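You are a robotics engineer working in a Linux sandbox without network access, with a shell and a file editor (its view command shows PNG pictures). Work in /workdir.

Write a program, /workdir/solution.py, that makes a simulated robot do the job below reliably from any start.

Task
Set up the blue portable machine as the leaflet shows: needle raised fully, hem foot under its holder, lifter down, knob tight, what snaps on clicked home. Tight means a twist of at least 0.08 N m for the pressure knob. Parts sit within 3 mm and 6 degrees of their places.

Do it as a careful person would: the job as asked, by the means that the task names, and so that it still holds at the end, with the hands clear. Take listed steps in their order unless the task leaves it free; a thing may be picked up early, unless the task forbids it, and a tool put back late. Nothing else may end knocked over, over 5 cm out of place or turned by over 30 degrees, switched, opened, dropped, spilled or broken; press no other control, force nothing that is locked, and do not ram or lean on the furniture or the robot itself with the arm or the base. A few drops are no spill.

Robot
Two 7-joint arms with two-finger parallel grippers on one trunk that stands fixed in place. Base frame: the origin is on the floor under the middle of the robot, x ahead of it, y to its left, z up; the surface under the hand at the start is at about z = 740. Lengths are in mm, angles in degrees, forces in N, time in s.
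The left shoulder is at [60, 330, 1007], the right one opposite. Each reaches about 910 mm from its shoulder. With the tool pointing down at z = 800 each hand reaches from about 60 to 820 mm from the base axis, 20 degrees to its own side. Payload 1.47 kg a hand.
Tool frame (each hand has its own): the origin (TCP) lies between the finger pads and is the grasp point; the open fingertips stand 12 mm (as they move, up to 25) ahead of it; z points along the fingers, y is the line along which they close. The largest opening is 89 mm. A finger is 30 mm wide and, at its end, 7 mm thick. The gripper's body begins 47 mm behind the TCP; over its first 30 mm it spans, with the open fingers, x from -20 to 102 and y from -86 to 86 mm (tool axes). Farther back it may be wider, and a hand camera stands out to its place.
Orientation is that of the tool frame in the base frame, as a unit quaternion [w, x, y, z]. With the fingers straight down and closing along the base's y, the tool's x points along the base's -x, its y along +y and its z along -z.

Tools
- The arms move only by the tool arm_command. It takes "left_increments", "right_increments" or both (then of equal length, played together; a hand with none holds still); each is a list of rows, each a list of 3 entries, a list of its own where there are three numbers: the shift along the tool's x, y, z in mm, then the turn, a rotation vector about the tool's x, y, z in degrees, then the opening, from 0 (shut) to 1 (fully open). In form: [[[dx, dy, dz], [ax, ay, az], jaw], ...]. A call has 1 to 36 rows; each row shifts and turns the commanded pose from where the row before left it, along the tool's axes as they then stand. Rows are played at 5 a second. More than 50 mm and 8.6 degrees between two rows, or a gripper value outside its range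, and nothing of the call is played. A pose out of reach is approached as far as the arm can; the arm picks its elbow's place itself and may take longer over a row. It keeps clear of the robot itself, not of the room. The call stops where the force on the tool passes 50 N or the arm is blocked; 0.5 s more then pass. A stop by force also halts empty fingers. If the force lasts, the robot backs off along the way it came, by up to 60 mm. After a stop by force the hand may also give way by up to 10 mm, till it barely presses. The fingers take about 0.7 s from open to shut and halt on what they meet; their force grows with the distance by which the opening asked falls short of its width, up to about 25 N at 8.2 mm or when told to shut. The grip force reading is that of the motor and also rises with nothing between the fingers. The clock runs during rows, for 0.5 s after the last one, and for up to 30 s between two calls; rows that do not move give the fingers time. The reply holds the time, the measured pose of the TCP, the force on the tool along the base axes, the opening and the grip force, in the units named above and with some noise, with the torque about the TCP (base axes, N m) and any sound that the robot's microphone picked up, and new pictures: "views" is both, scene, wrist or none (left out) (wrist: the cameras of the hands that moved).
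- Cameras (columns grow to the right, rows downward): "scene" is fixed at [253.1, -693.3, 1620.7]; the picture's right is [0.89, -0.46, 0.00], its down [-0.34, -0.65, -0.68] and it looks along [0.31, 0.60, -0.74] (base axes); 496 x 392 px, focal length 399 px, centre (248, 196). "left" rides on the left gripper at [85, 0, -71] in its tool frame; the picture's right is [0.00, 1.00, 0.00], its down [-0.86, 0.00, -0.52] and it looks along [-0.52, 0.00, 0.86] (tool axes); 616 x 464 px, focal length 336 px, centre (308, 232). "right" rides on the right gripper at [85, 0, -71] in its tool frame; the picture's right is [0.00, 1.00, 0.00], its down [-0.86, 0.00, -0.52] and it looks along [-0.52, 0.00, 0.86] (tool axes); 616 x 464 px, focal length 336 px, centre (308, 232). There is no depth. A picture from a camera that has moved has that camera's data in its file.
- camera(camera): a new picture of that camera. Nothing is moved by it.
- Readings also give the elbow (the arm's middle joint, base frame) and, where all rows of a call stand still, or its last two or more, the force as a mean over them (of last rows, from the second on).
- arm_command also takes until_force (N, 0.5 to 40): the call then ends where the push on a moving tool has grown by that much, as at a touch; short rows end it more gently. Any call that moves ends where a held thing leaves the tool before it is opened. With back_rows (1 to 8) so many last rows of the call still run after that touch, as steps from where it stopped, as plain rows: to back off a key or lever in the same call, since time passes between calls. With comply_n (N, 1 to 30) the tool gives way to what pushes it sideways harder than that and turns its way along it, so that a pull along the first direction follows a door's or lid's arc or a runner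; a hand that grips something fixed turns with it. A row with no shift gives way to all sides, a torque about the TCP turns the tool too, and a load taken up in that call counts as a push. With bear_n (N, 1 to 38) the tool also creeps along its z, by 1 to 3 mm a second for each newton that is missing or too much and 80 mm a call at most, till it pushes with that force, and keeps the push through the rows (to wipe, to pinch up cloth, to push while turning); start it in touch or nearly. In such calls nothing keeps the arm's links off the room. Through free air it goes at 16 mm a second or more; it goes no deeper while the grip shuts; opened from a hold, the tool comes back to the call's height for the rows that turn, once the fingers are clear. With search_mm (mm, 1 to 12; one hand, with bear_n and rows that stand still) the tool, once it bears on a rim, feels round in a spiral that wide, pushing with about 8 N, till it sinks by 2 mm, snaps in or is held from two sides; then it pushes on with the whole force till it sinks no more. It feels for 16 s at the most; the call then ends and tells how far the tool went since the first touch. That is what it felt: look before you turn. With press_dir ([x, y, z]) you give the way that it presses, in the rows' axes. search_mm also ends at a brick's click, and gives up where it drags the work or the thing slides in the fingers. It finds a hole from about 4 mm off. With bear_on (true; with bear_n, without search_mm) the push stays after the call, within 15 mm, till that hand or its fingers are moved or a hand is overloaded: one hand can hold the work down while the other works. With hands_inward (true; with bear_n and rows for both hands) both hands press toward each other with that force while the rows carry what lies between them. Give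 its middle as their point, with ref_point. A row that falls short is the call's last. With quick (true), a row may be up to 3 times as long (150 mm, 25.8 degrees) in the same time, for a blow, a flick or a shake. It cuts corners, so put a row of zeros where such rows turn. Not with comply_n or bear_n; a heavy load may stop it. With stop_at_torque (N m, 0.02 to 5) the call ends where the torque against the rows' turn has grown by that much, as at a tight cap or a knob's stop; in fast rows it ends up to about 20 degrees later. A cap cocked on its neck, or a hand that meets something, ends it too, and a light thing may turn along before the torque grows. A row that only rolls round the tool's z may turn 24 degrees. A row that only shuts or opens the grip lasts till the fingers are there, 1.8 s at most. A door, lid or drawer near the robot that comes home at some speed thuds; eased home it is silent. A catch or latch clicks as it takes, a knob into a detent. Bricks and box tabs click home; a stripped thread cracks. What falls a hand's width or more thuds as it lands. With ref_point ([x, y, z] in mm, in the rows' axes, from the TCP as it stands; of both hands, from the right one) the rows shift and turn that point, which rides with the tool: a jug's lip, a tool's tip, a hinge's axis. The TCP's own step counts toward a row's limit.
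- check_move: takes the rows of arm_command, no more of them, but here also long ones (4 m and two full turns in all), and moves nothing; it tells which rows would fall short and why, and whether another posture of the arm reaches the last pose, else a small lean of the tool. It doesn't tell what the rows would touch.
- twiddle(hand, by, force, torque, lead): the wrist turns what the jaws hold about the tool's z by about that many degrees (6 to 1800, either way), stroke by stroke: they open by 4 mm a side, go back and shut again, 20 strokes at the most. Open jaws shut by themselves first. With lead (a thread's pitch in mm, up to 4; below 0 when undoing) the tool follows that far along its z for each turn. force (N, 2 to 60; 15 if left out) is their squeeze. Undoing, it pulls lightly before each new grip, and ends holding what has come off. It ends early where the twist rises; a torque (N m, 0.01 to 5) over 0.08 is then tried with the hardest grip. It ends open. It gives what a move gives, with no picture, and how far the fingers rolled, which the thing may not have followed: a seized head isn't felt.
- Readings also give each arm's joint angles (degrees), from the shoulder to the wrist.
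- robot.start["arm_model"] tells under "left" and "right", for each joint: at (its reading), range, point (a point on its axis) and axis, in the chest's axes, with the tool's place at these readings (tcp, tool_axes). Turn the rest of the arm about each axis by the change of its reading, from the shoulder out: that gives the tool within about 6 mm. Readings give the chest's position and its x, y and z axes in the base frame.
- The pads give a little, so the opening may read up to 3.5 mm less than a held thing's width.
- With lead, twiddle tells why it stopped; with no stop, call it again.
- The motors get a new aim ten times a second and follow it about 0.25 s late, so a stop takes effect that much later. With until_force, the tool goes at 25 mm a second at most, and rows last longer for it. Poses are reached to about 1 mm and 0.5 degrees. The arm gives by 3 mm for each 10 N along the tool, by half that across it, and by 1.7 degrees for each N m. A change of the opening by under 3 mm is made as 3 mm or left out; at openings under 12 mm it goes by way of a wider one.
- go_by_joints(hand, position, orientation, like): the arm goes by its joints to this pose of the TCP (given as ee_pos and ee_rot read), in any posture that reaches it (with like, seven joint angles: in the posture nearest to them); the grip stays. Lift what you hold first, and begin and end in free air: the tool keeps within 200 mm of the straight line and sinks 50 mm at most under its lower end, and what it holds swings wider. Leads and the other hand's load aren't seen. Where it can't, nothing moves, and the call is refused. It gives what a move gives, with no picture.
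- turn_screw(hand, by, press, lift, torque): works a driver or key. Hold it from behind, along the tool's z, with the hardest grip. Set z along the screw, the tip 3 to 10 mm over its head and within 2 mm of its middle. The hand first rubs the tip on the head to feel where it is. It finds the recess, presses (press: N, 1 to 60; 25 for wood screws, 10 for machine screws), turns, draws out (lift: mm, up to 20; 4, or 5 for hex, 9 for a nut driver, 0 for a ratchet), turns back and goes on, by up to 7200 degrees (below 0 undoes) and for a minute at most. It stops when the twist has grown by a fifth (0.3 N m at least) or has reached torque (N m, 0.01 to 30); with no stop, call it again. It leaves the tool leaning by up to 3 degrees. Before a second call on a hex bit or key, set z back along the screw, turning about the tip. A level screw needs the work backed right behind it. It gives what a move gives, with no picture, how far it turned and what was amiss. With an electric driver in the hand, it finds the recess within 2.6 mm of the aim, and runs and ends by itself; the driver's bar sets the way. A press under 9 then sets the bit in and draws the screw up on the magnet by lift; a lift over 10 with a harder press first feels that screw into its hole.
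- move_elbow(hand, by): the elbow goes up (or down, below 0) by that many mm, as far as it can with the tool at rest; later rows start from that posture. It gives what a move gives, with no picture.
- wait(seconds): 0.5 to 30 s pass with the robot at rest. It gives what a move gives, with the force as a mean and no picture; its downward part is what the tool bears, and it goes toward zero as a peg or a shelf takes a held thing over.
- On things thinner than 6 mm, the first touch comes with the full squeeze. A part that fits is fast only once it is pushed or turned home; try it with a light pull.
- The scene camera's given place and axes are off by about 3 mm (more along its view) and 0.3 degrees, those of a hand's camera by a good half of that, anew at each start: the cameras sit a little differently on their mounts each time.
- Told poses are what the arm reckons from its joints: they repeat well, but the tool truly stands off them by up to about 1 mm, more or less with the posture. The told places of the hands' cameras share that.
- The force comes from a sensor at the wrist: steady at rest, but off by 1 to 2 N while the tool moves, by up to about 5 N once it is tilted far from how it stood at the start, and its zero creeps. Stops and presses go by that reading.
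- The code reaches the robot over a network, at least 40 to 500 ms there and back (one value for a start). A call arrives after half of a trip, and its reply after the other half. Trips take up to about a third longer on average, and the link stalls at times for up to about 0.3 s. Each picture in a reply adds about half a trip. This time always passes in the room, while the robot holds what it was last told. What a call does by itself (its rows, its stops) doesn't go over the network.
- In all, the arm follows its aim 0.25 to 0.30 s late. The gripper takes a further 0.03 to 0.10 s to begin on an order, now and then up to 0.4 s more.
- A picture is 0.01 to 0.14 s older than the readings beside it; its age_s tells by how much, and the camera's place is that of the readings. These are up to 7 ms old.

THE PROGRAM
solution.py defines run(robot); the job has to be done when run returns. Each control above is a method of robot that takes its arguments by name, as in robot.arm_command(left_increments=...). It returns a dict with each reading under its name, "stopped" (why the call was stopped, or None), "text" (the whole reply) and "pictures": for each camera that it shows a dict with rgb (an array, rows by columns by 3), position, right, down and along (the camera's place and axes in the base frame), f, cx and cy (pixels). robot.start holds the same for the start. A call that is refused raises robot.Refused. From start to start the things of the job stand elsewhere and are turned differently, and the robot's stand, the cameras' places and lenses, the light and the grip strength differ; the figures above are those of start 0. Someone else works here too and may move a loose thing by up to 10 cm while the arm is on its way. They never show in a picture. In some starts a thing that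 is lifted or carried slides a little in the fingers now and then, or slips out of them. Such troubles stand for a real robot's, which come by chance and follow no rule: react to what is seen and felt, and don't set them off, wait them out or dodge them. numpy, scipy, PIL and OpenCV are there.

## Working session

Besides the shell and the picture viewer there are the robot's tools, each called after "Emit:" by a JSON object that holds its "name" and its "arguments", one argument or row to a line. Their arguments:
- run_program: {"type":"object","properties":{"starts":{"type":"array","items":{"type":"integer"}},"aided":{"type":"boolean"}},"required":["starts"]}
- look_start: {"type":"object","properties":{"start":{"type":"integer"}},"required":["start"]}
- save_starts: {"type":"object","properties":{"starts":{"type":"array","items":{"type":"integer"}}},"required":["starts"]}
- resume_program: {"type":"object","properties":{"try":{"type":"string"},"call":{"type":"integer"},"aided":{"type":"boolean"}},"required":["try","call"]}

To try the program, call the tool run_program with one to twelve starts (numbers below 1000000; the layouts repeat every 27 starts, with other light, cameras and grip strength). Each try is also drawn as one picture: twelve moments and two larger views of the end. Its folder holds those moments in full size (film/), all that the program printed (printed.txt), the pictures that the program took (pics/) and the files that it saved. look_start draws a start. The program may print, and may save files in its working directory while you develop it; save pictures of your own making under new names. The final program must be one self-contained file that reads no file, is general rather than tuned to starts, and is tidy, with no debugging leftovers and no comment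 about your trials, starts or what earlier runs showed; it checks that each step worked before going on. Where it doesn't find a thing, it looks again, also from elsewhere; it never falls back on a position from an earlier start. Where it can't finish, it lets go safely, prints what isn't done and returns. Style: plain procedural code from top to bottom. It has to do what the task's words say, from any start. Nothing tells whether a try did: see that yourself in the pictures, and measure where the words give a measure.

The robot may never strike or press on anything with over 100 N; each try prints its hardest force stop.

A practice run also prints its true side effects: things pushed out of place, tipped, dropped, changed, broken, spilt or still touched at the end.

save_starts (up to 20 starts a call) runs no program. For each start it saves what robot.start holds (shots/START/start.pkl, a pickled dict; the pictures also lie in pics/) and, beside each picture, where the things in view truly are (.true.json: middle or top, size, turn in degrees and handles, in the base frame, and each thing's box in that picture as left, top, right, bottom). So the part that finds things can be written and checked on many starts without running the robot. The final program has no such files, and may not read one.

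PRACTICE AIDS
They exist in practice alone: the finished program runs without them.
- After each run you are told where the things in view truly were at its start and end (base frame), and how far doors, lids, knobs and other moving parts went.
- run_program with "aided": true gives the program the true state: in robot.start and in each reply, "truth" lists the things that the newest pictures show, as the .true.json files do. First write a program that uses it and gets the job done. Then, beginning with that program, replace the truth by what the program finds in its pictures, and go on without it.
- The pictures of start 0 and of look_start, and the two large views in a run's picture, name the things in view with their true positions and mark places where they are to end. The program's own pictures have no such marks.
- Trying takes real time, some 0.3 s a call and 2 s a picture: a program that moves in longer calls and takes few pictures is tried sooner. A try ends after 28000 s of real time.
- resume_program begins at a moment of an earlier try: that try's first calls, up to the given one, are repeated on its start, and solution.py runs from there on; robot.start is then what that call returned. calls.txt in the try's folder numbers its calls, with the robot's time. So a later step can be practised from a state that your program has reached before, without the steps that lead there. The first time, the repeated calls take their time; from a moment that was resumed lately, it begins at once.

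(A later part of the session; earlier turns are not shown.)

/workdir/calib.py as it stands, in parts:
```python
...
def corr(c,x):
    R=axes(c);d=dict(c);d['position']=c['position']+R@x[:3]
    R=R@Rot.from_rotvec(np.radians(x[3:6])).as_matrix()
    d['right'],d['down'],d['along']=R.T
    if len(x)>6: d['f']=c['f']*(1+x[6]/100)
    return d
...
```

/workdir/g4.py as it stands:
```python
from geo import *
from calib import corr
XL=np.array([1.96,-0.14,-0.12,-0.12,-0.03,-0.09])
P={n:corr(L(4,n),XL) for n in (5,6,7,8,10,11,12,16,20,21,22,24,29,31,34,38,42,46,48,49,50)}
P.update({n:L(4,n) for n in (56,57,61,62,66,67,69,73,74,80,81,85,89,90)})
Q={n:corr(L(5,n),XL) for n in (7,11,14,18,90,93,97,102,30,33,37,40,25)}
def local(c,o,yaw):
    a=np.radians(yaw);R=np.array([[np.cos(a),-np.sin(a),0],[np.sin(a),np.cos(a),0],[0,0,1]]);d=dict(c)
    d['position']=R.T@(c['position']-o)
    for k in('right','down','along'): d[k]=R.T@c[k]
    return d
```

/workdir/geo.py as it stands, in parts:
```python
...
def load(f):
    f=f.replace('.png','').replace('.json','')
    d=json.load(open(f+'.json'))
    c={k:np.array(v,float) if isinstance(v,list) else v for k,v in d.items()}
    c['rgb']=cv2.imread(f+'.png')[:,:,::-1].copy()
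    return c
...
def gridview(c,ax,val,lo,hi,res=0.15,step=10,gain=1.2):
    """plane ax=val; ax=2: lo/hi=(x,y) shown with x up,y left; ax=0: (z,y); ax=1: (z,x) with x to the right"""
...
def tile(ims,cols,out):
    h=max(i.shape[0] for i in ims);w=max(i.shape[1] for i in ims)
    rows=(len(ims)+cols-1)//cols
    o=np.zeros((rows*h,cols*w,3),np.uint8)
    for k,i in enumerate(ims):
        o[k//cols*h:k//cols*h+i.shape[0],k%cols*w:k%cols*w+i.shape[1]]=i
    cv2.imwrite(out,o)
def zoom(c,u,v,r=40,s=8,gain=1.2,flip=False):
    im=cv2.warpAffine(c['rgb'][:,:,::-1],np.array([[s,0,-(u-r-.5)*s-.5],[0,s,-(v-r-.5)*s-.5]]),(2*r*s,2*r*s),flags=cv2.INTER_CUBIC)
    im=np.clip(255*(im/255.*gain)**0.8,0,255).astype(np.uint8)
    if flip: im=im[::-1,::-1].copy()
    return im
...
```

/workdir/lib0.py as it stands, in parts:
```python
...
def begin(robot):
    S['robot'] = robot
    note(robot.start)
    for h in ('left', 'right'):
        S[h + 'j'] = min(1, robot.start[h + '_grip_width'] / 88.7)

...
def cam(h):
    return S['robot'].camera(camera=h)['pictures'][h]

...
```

View /workdir/tmp/m1.png

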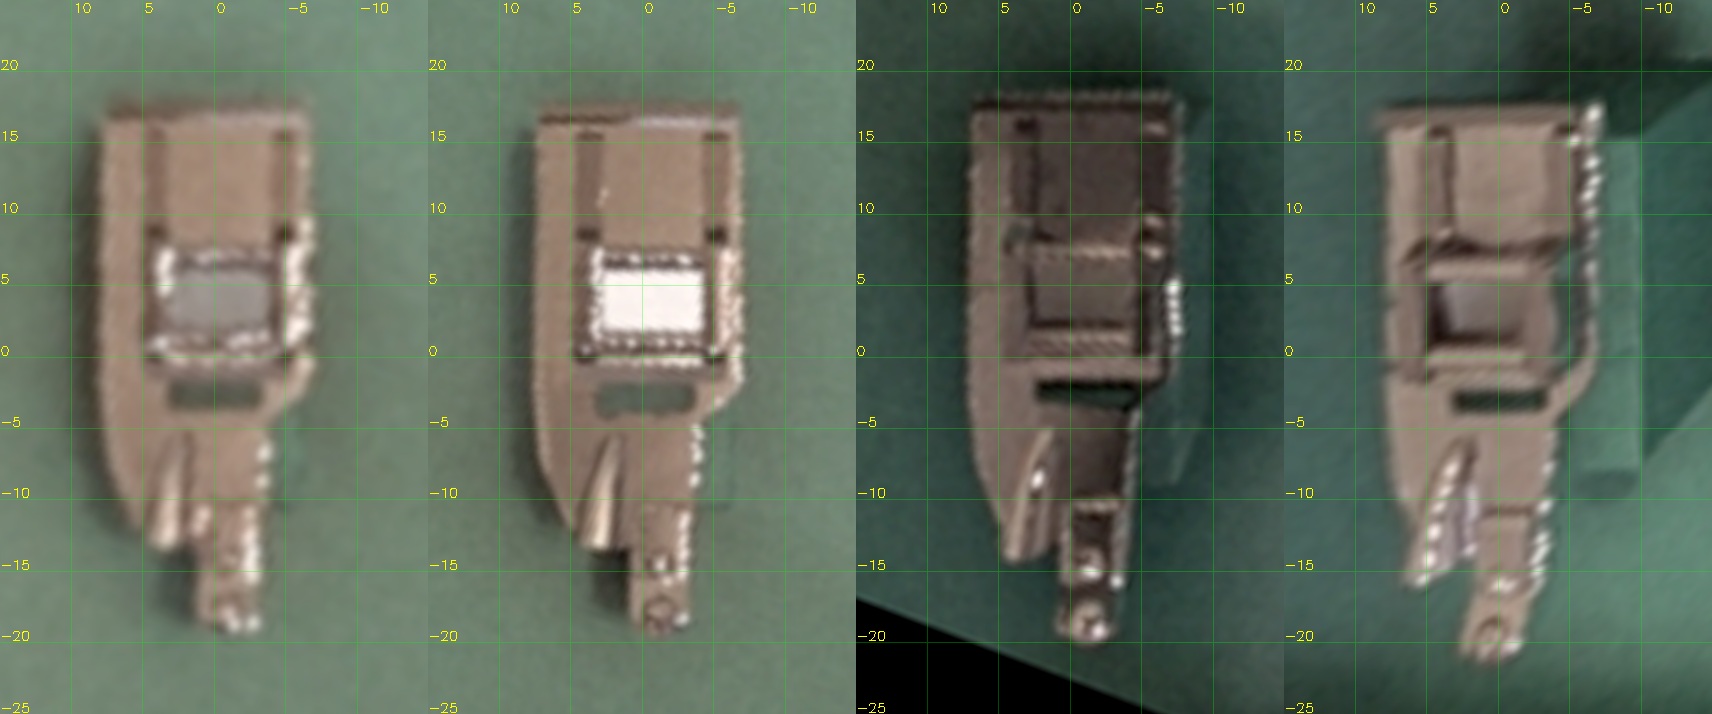

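View /workdir/tmp/m2.png

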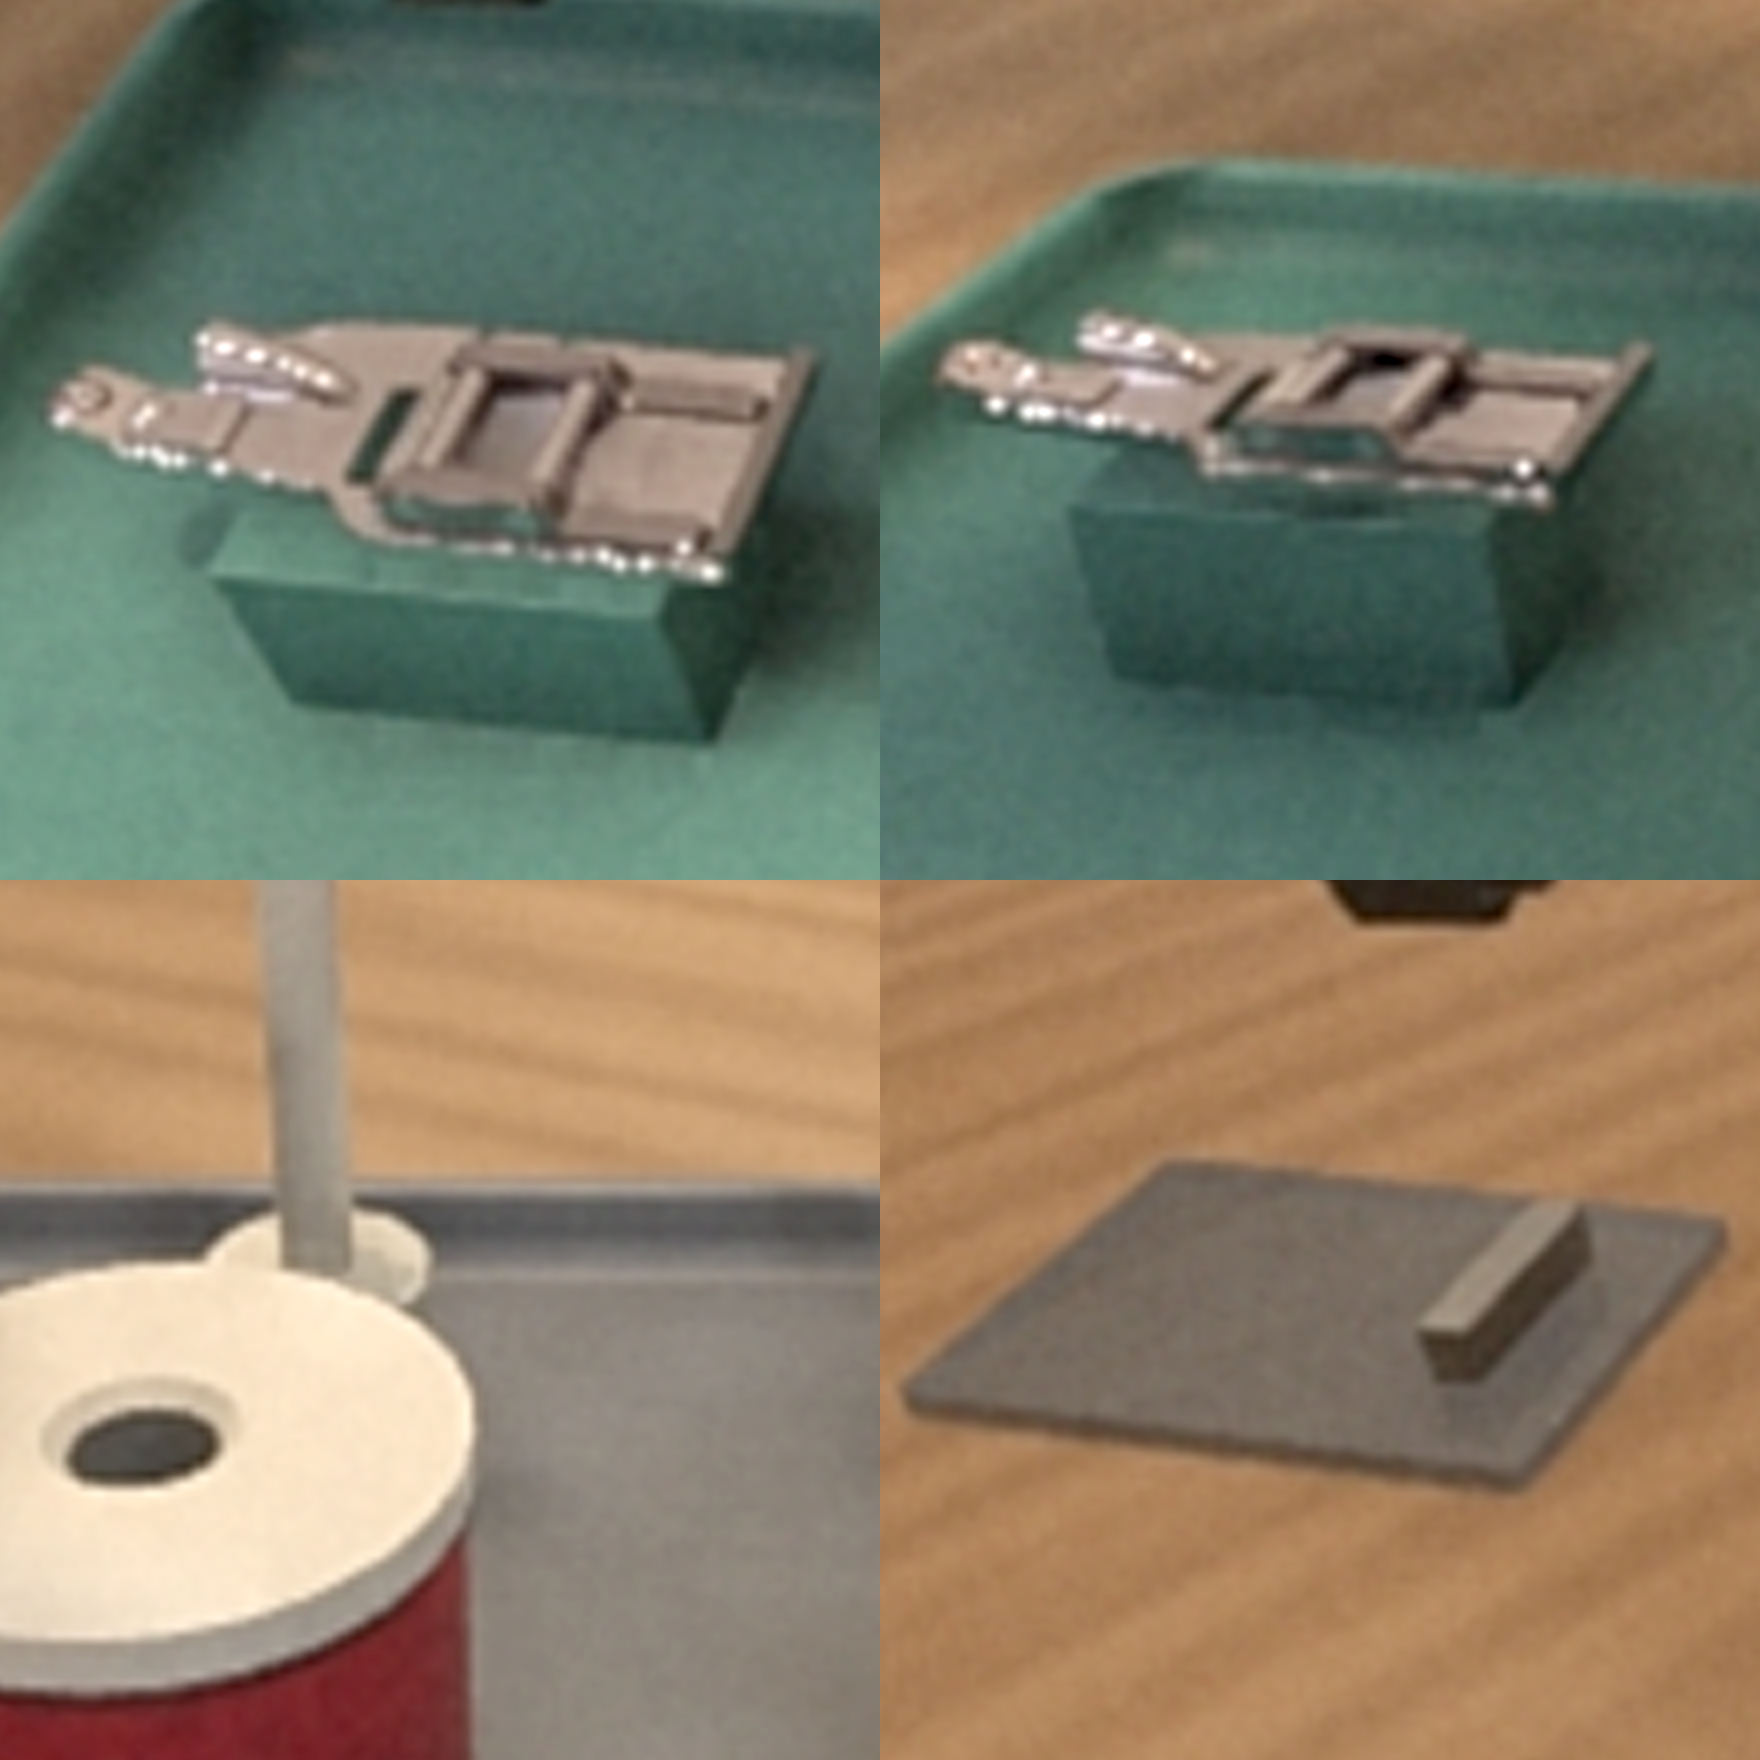

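```bash
cd /workdir; cat > fing.py <<'E'
from fitl import *
from calib import corr
from scipy.spatial.transform import Rotation as Rot
import pickle
def toolcam(c):
    d=dict(c);d['position']=np.array([85,0,-71.]);d['right']=np.array([0,1.,0]);d['down']=np.array([-0.8563,0,-0.5165]);d['along']=np.array([-0.5165,0,0.8563]);return d
E
python3 - <<'E'
from fing import *
from g4 import *
for s in range(0,20,3):
    d=pickle.load(open(f'shots/{s}/start.pkl','rb'))
    for h in('left','right'):
        q=d[h+'_ee_rot'];R=Rot.from_quat([*q[1:],q[0]]).as_matrix();c=d['pictures'][h]
        print(s,h,(R.T@(np.array(c['position'])-d[h+'_ee_pos'])).round(2),(R.T@c['along']).round(4),c['f'],c['cx'],c['cy'],c['rgb'].shape,d[h+'_grip_width'])
c=corr(toolcam(P[29]),XL)
def swap(c,perm):
    d=dict(c)
    for k in('position','right','down','along'): d[k]=c[k][perm]
    return d
c2=corr(toolcam(Q[7]),XL)
ims=[gridview(swap(c2,[0,2,1]),2,y,(-25,-45),(30,25),0.09,5,2.5) for y in(44.35,-44.35)]
ims+=[zoom(c2,480,350,70,5,3),zoom(c2,130,350,70,5,3)]
tile(ims,2,'tmp/m.png')
E
```

```text
0 left [ 85.54  -0.13 -70.63] [-5.179e-01  4.000e-04  8.555e-01] 336.3 308.0 232.0 (464, 616, 3) 88.7
0 right [ 85.1    0.17 -70.7 ] [-0.5169 -0.      0.8561] 336.3 308.0 232.0 (464, 616, 3) 88.7
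3 left [ 85.26  -0.3  -70.87] [-5.160e-01  6.000e-04  8.565e-01] 336.3 308.0 232.0 (464, 616, 3) 88.9
3 right [ 85.2   0.2 -70.2] [-0.5164  0.      0.8563] 336.3 308.0 232.0 (464, 616, 3) 88.9
6 left [ 85.2   -0.56 -70.9 ] [-0.5175 -0.0021  0.8557] 336.3 308.0 232.0 (464, 616, 3) 88.8
6 right [ 85.2   0.2 -70.7] [-5.173e-01 -8.000e-04  8.559e-01] 336.3 308.0 232.0 (464, 616, 3) 88.8
9 left [ 84.7   0.4 -70.7] [-5.178e-01  5.000e-04  8.555e-01] 336.3 308.0 232.0 (464, 616, 3) 88.9
9 right [ 84.9   0.  -71. ] [-5.176e-01  6.000e-04  8.556e-01] 336.3 308.0 232.0 (464, 616, 3) 88.9
12 left [ 85.     0.37 -70.8 ] [-0.518  -0.001   0.8555] 336.3 308.0 232.0 (464, 616, 3) 88.8
12 right [ 85.    -0.26 -70.9 ] [-5.173e-01 -5.000e-04  8.559e-01] 336.3 308.0 232.0 (464, 616, 3) 88.8
15 left [ 85.     0.47 -70.8 ] [-5.155e-01 -1.000e-04  8.569e-01] 336.3 308.0 232.0 (464, 616, 3) 88.9
15 right [ 8.51e+01  4.00e-02 -7.05e+01] [-5.165e-01 -3.000e-04  8.562e-01] 336.3 308.0 232.0 (464, 616, 3) 88.9
18 left [ 84.96   0.5  -70.87] [-0.5157  0.001   0.8568] 336.3 308.0 232.0 (464, 616, 3) 88.7
18 right [ 84.9  -0.4 -70.7] [-0.5166  0.0011  0.8562] 336.3 308.0 232.0 (464, 616, 3) 88.7
```

View /workdir/tmp/m.png

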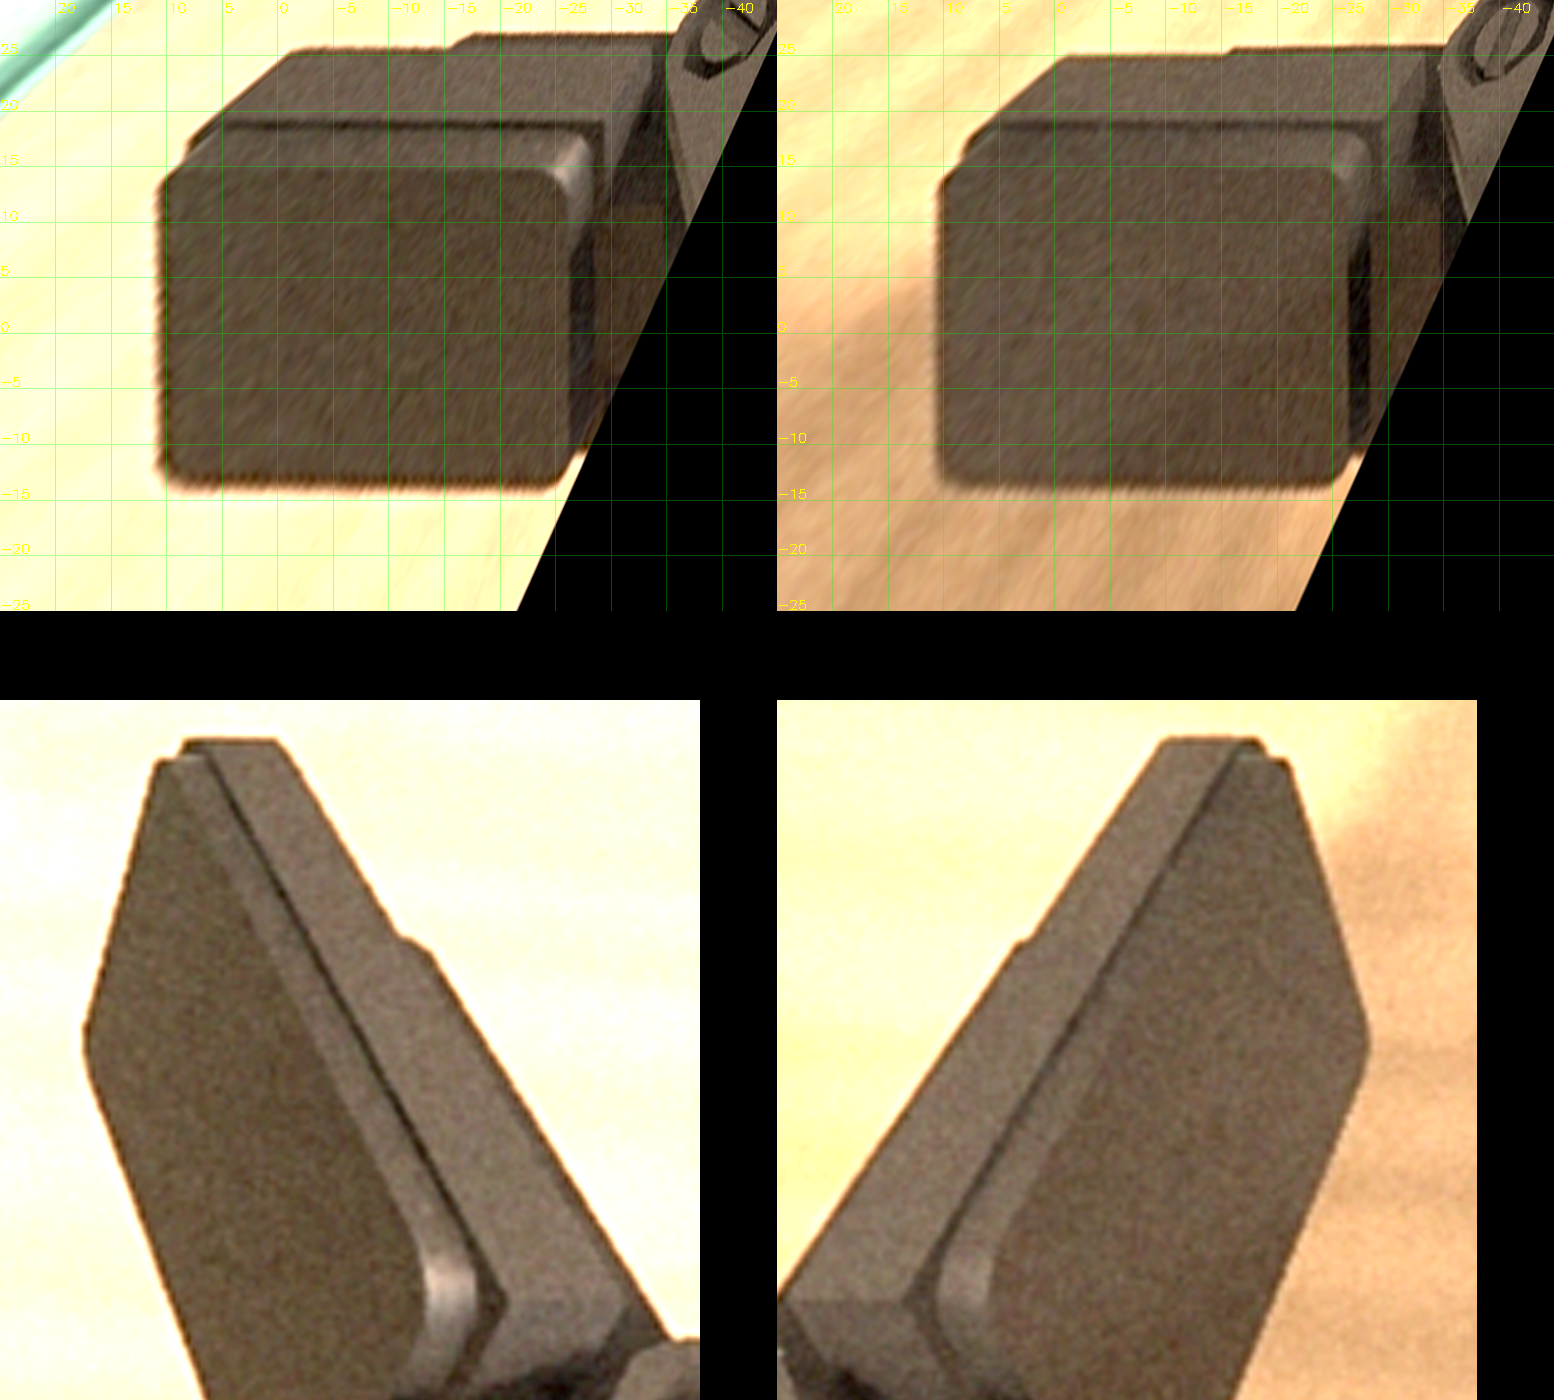

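```bash
cd /workdir; ls -la; cat lib0.py; cat aik_body.py
```

```text
total 92
drwxr-xr-x  7 agent agent 4096 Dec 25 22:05 .
drwxr-xr-x 22 root  root  4096 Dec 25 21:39 ..
-rw-r--r--  1 agent agent 3067 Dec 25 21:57 aik.py
-rw-r--r--  1 agent agent 2101 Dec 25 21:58 aik_body.py
-rw-r--r--  1 agent agent 2201 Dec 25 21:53 calib.py
-rw-r--r--  1 agent agent  449 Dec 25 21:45 e1.py
-rw-r--r--  1 agent agent 2058 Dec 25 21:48 e2.py
-rw-r--r--  1 agent agent 2657 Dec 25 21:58 e3.py
-rw-r--r--  1 agent agent  293 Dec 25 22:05 fing.py
-rw-r--r--  1 agent agent 2610 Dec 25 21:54 fitl.py
-rw-r--r--  1 agent agent  557 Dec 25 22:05 g4.py
-rw-r--r--  1 agent agent 2901 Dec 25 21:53 geo.py
-rw-r--r--  1 agent agent 1372 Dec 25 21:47 kin.py
-rw-r--r--  1 agent agent 2781 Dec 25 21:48 lib0.py
-rw-r--r--  1 agent agent  782 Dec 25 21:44 mont.py
-rw-r--r--  1 agent agent  824 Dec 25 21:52 mont2.py
drwxr-xr-x  2 agent agent 4096 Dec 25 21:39 pics
drwxr-xr-x  6 agent agent 4096 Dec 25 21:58 runs
drwxr-xr-x 22 agent agent 4096 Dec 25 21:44 shots
-rw-r--r--  1 agent agent 7539 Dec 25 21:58 solution.py
drwxr-xr-x  3 agent agent 4096 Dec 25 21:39 start0
drwxr-xr-x  2 agent agent 4096 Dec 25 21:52 tmp
import numpy as np, cv2, pickle, time
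from scipy.spatial.transform import Rotation as Rot

def A(*v): return np.array(v, float)
def unit(v): return np.asarray(v, float) / np.linalg.norm(v)
def rot(axis, deg): return Rot.from_rotvec(unit(axis) * np.radians(deg)).as_matrix()
X, Y, Z = np.eye(3)
DOWN = np.diag([-1., 1., -1.])
CAM_AT = A(85, 0, -71)
CAM_ALONG = unit([-0.5165, 0, 0.8563])
S = {}

def note(reply):
    for h in ('left', 'right'):
        if h + '_ee_pos' in reply:
            q = reply[h + '_ee_rot']
            S[h + 'p'] = np.array(reply[h + '_ee_pos'], float)
            S[h + 'R'] = Rot.from_quat([q[1], q[2], q[3], q[0]]).as_matrix()
    S['last'] = reply
    return reply

def begin(robot):
    S['robot'] = robot
    note(robot.start)
    for h in ('left', 'right'):
        S[h + 'j'] = min(1, robot.start[h + '_grip_width'] / 88.7)

def rows_to(h, way, step=45., turn=8.):
    p, R = S[h + 'p'], S[h + 'R']
    rows = []
    for q, Q, jaw in way:
        rv = Rot.from_matrix(R.T @ Q).as_rotvec()
        n = max(1, int(np.ceil(max(np.linalg.norm(q - p) / step, np.degrees(np.linalg.norm(rv)) / turn))))
        d = (q - p) / n
        for i in range(n):
            rows.append([(R.T @ d).tolist(), np.degrees(rv / n).tolist(), float(jaw)])
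            R = R @ Rot.from_rotvec(rv / n).as_matrix()
        p = q
    return rows

def move(h, p=None, R=None, jaw=None, step=45., turn=8., views='none', still=0, **kw):
    p = S[h + 'p'] if p is None else np.array(p, float)
    R = S[h + 'R'] if R is None else R
    jaw = S[h + 'j'] if jaw is None else jaw
    S[h + 'j'] = jaw
    rows = rows_to(h, [(p, R, jaw)], step, turn) + [[[0, 0, 0], [0, 0, 0], jaw]] * still
    while rows:
        part, rows = rows[:36], rows[36:]
        r = note(S['robot'].arm_command(**{h + '_increments': part}, views='none' if rows else views, **kw))
        if r['stopped']: break
    print(h, 'to', p.round(1), 'at', S[h + 'p'], 'ang %.1f' % np.degrees(Rot.from_matrix(R.T @ S[h + 'R']).magnitude()),
          'F', r[h + '_ft_force'], 'T', r[h + '_ft_torque'], 'w', r[h + '_grip_width'], r[h + '_grasp_force'], 'J', r[h + '_joint angles'], 'stop', r['stopped'], 't', r['clock'])
    return r

def pose_for_view(target, dist, R):
    return np.array(target, float) - R @ CAM_ALONG * dist - R @ CAM_AT

def cam(h):
    return S['robot'].camera(camera=h)['pictures'][h]

def ori(az=0., tilt=0., roll=0.):
    return rot(Z, az) @ rot(Y, -tilt) @ DOWN @ rot(Z, roll)

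def view(h, target, dist, az=0, tilt=0, roll=0, up=None):
    R = ori(az, tilt, roll)
    p = pose_for_view(target, dist, R)
    if up:
        move(h, A(S[h + 'p'][0], S[h + 'p'][1], max(up, S[h + 'p'][2])))
        move(h, A(p[0], p[1], max(up, p[2])), R)
    return move(h, p, R, views='wrist', still=1)
import numpy as np
from scipy.spatial.transform import Rotation as Rot
LO=np.array([-175,-116,-175,-3,-175,-95,-175.]);HI=np.array([175,118,175,181,175,178,175.])
SH={'left':np.array([60,330,1007.]),'right':np.array([60,-330,1007.])}
SG={'left':np.array([-1,1,-1,1,-1,1,-1.]),'right':np.ones(7)}
def rz(a):
    c,s=np.cos(a),np.sin(a);o=np.zeros(np.shape(a)+(3,3));o[...,0,0]=c;o[...,1,1]=c;o[...,0,1]=-s;o[...,1,0]=s;o[...,2,2]=1;return o
def ry(a):
    c,s=np.cos(a),np.sin(a);o=np.zeros(np.shape(a)+(3,3));o[...,0,0]=c;o[...,2,2]=c;o[...,0,2]=s;o[...,2,0]=-s;o[...,1,1]=1;return o
UP=np.array([52.5,0,293.]);FORE=np.array([-77.5,0,342.5]);HAND=np.array([-76,0,246.8])
FLIP=np.diag([-1.,-1,1])
def frames(h,q):
    a=np.radians(np.asarray(q,float)*SG[h])
    R3=rz(a[...,0])@ry(a[...,1])@rz(a[...,2]);E=SH[h]+R3@UP
    R4=R3@ry(a[...,3]);W=E+R4@FORE
    R5=R4@rz(a[...,4]);R6=R5@ry(a[...,5]);P=W+R6@HAND
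    return dict(R3=R3,E=E,R4=R4,W=W,R5=R5,R6=R6,P=P,R=R6@rz(a[...,6])@FLIP)
def postures(h,P,R,q7=None):
    q7=np.arange(-172,173,2.) if q7 is None else np.asarray(q7,float)
    R6=R@FLIP@rz(-np.radians(q7*SG[h][6]))
    w=P-R6@HAND-SH[h];d=np.linalg.norm(w,axis=1);u=w/d[:,None]
    la,lb=np.linalg.norm(UP),np.linalg.norm(FORE)
    with np.errstate(invalid='ignore',divide='ignore'):
        a4=np.arccos((d*d-la*la-lb*lb)/(2*la*lb))+np.arctan2(UP[0],UP[2])-np.arctan2(FORE[0],FORE[2])
        loc=(ry(-a4)@UP+FORE)/d[:,None]
        ux,uz=np.sum(u*R6[:,:,0],1),np.sum(u*R6[:,:,2],1)
        out=[]
        for s in (1,-1):
            a6=np.arctan2(-ux,uz)+s*np.arccos(loc[:,2]/np.hypot(ux,uz))
            R5=R6@ry(-a6)
            v=np.einsum('nij,ni->nj',R5,u)*np.sign(loc[:,:1])
            a5=-np.arctan2(v[:,1],v[:,0])
            R3=R5@rz(-a5)@ry(-a4)
            for t in (1,-1):
                a2=t*np.arccos(R3[:,2,2]);a1=np.arctan2(t*R3[:,1,2],t*R3[:,0,2]);a3=np.arctan2(t*R3[:,2,1],-t*R3[:,2,0])
                q=np.degrees(np.c_[a1,a2,a3,a4,a5,a6,a6*0])*SG[h];q[:,6]=q7
                out.append((q+170+10)%360-180)
    q=np.vstack(out)
    return q[np.all((q>LO)&(q<HI),1)]
```

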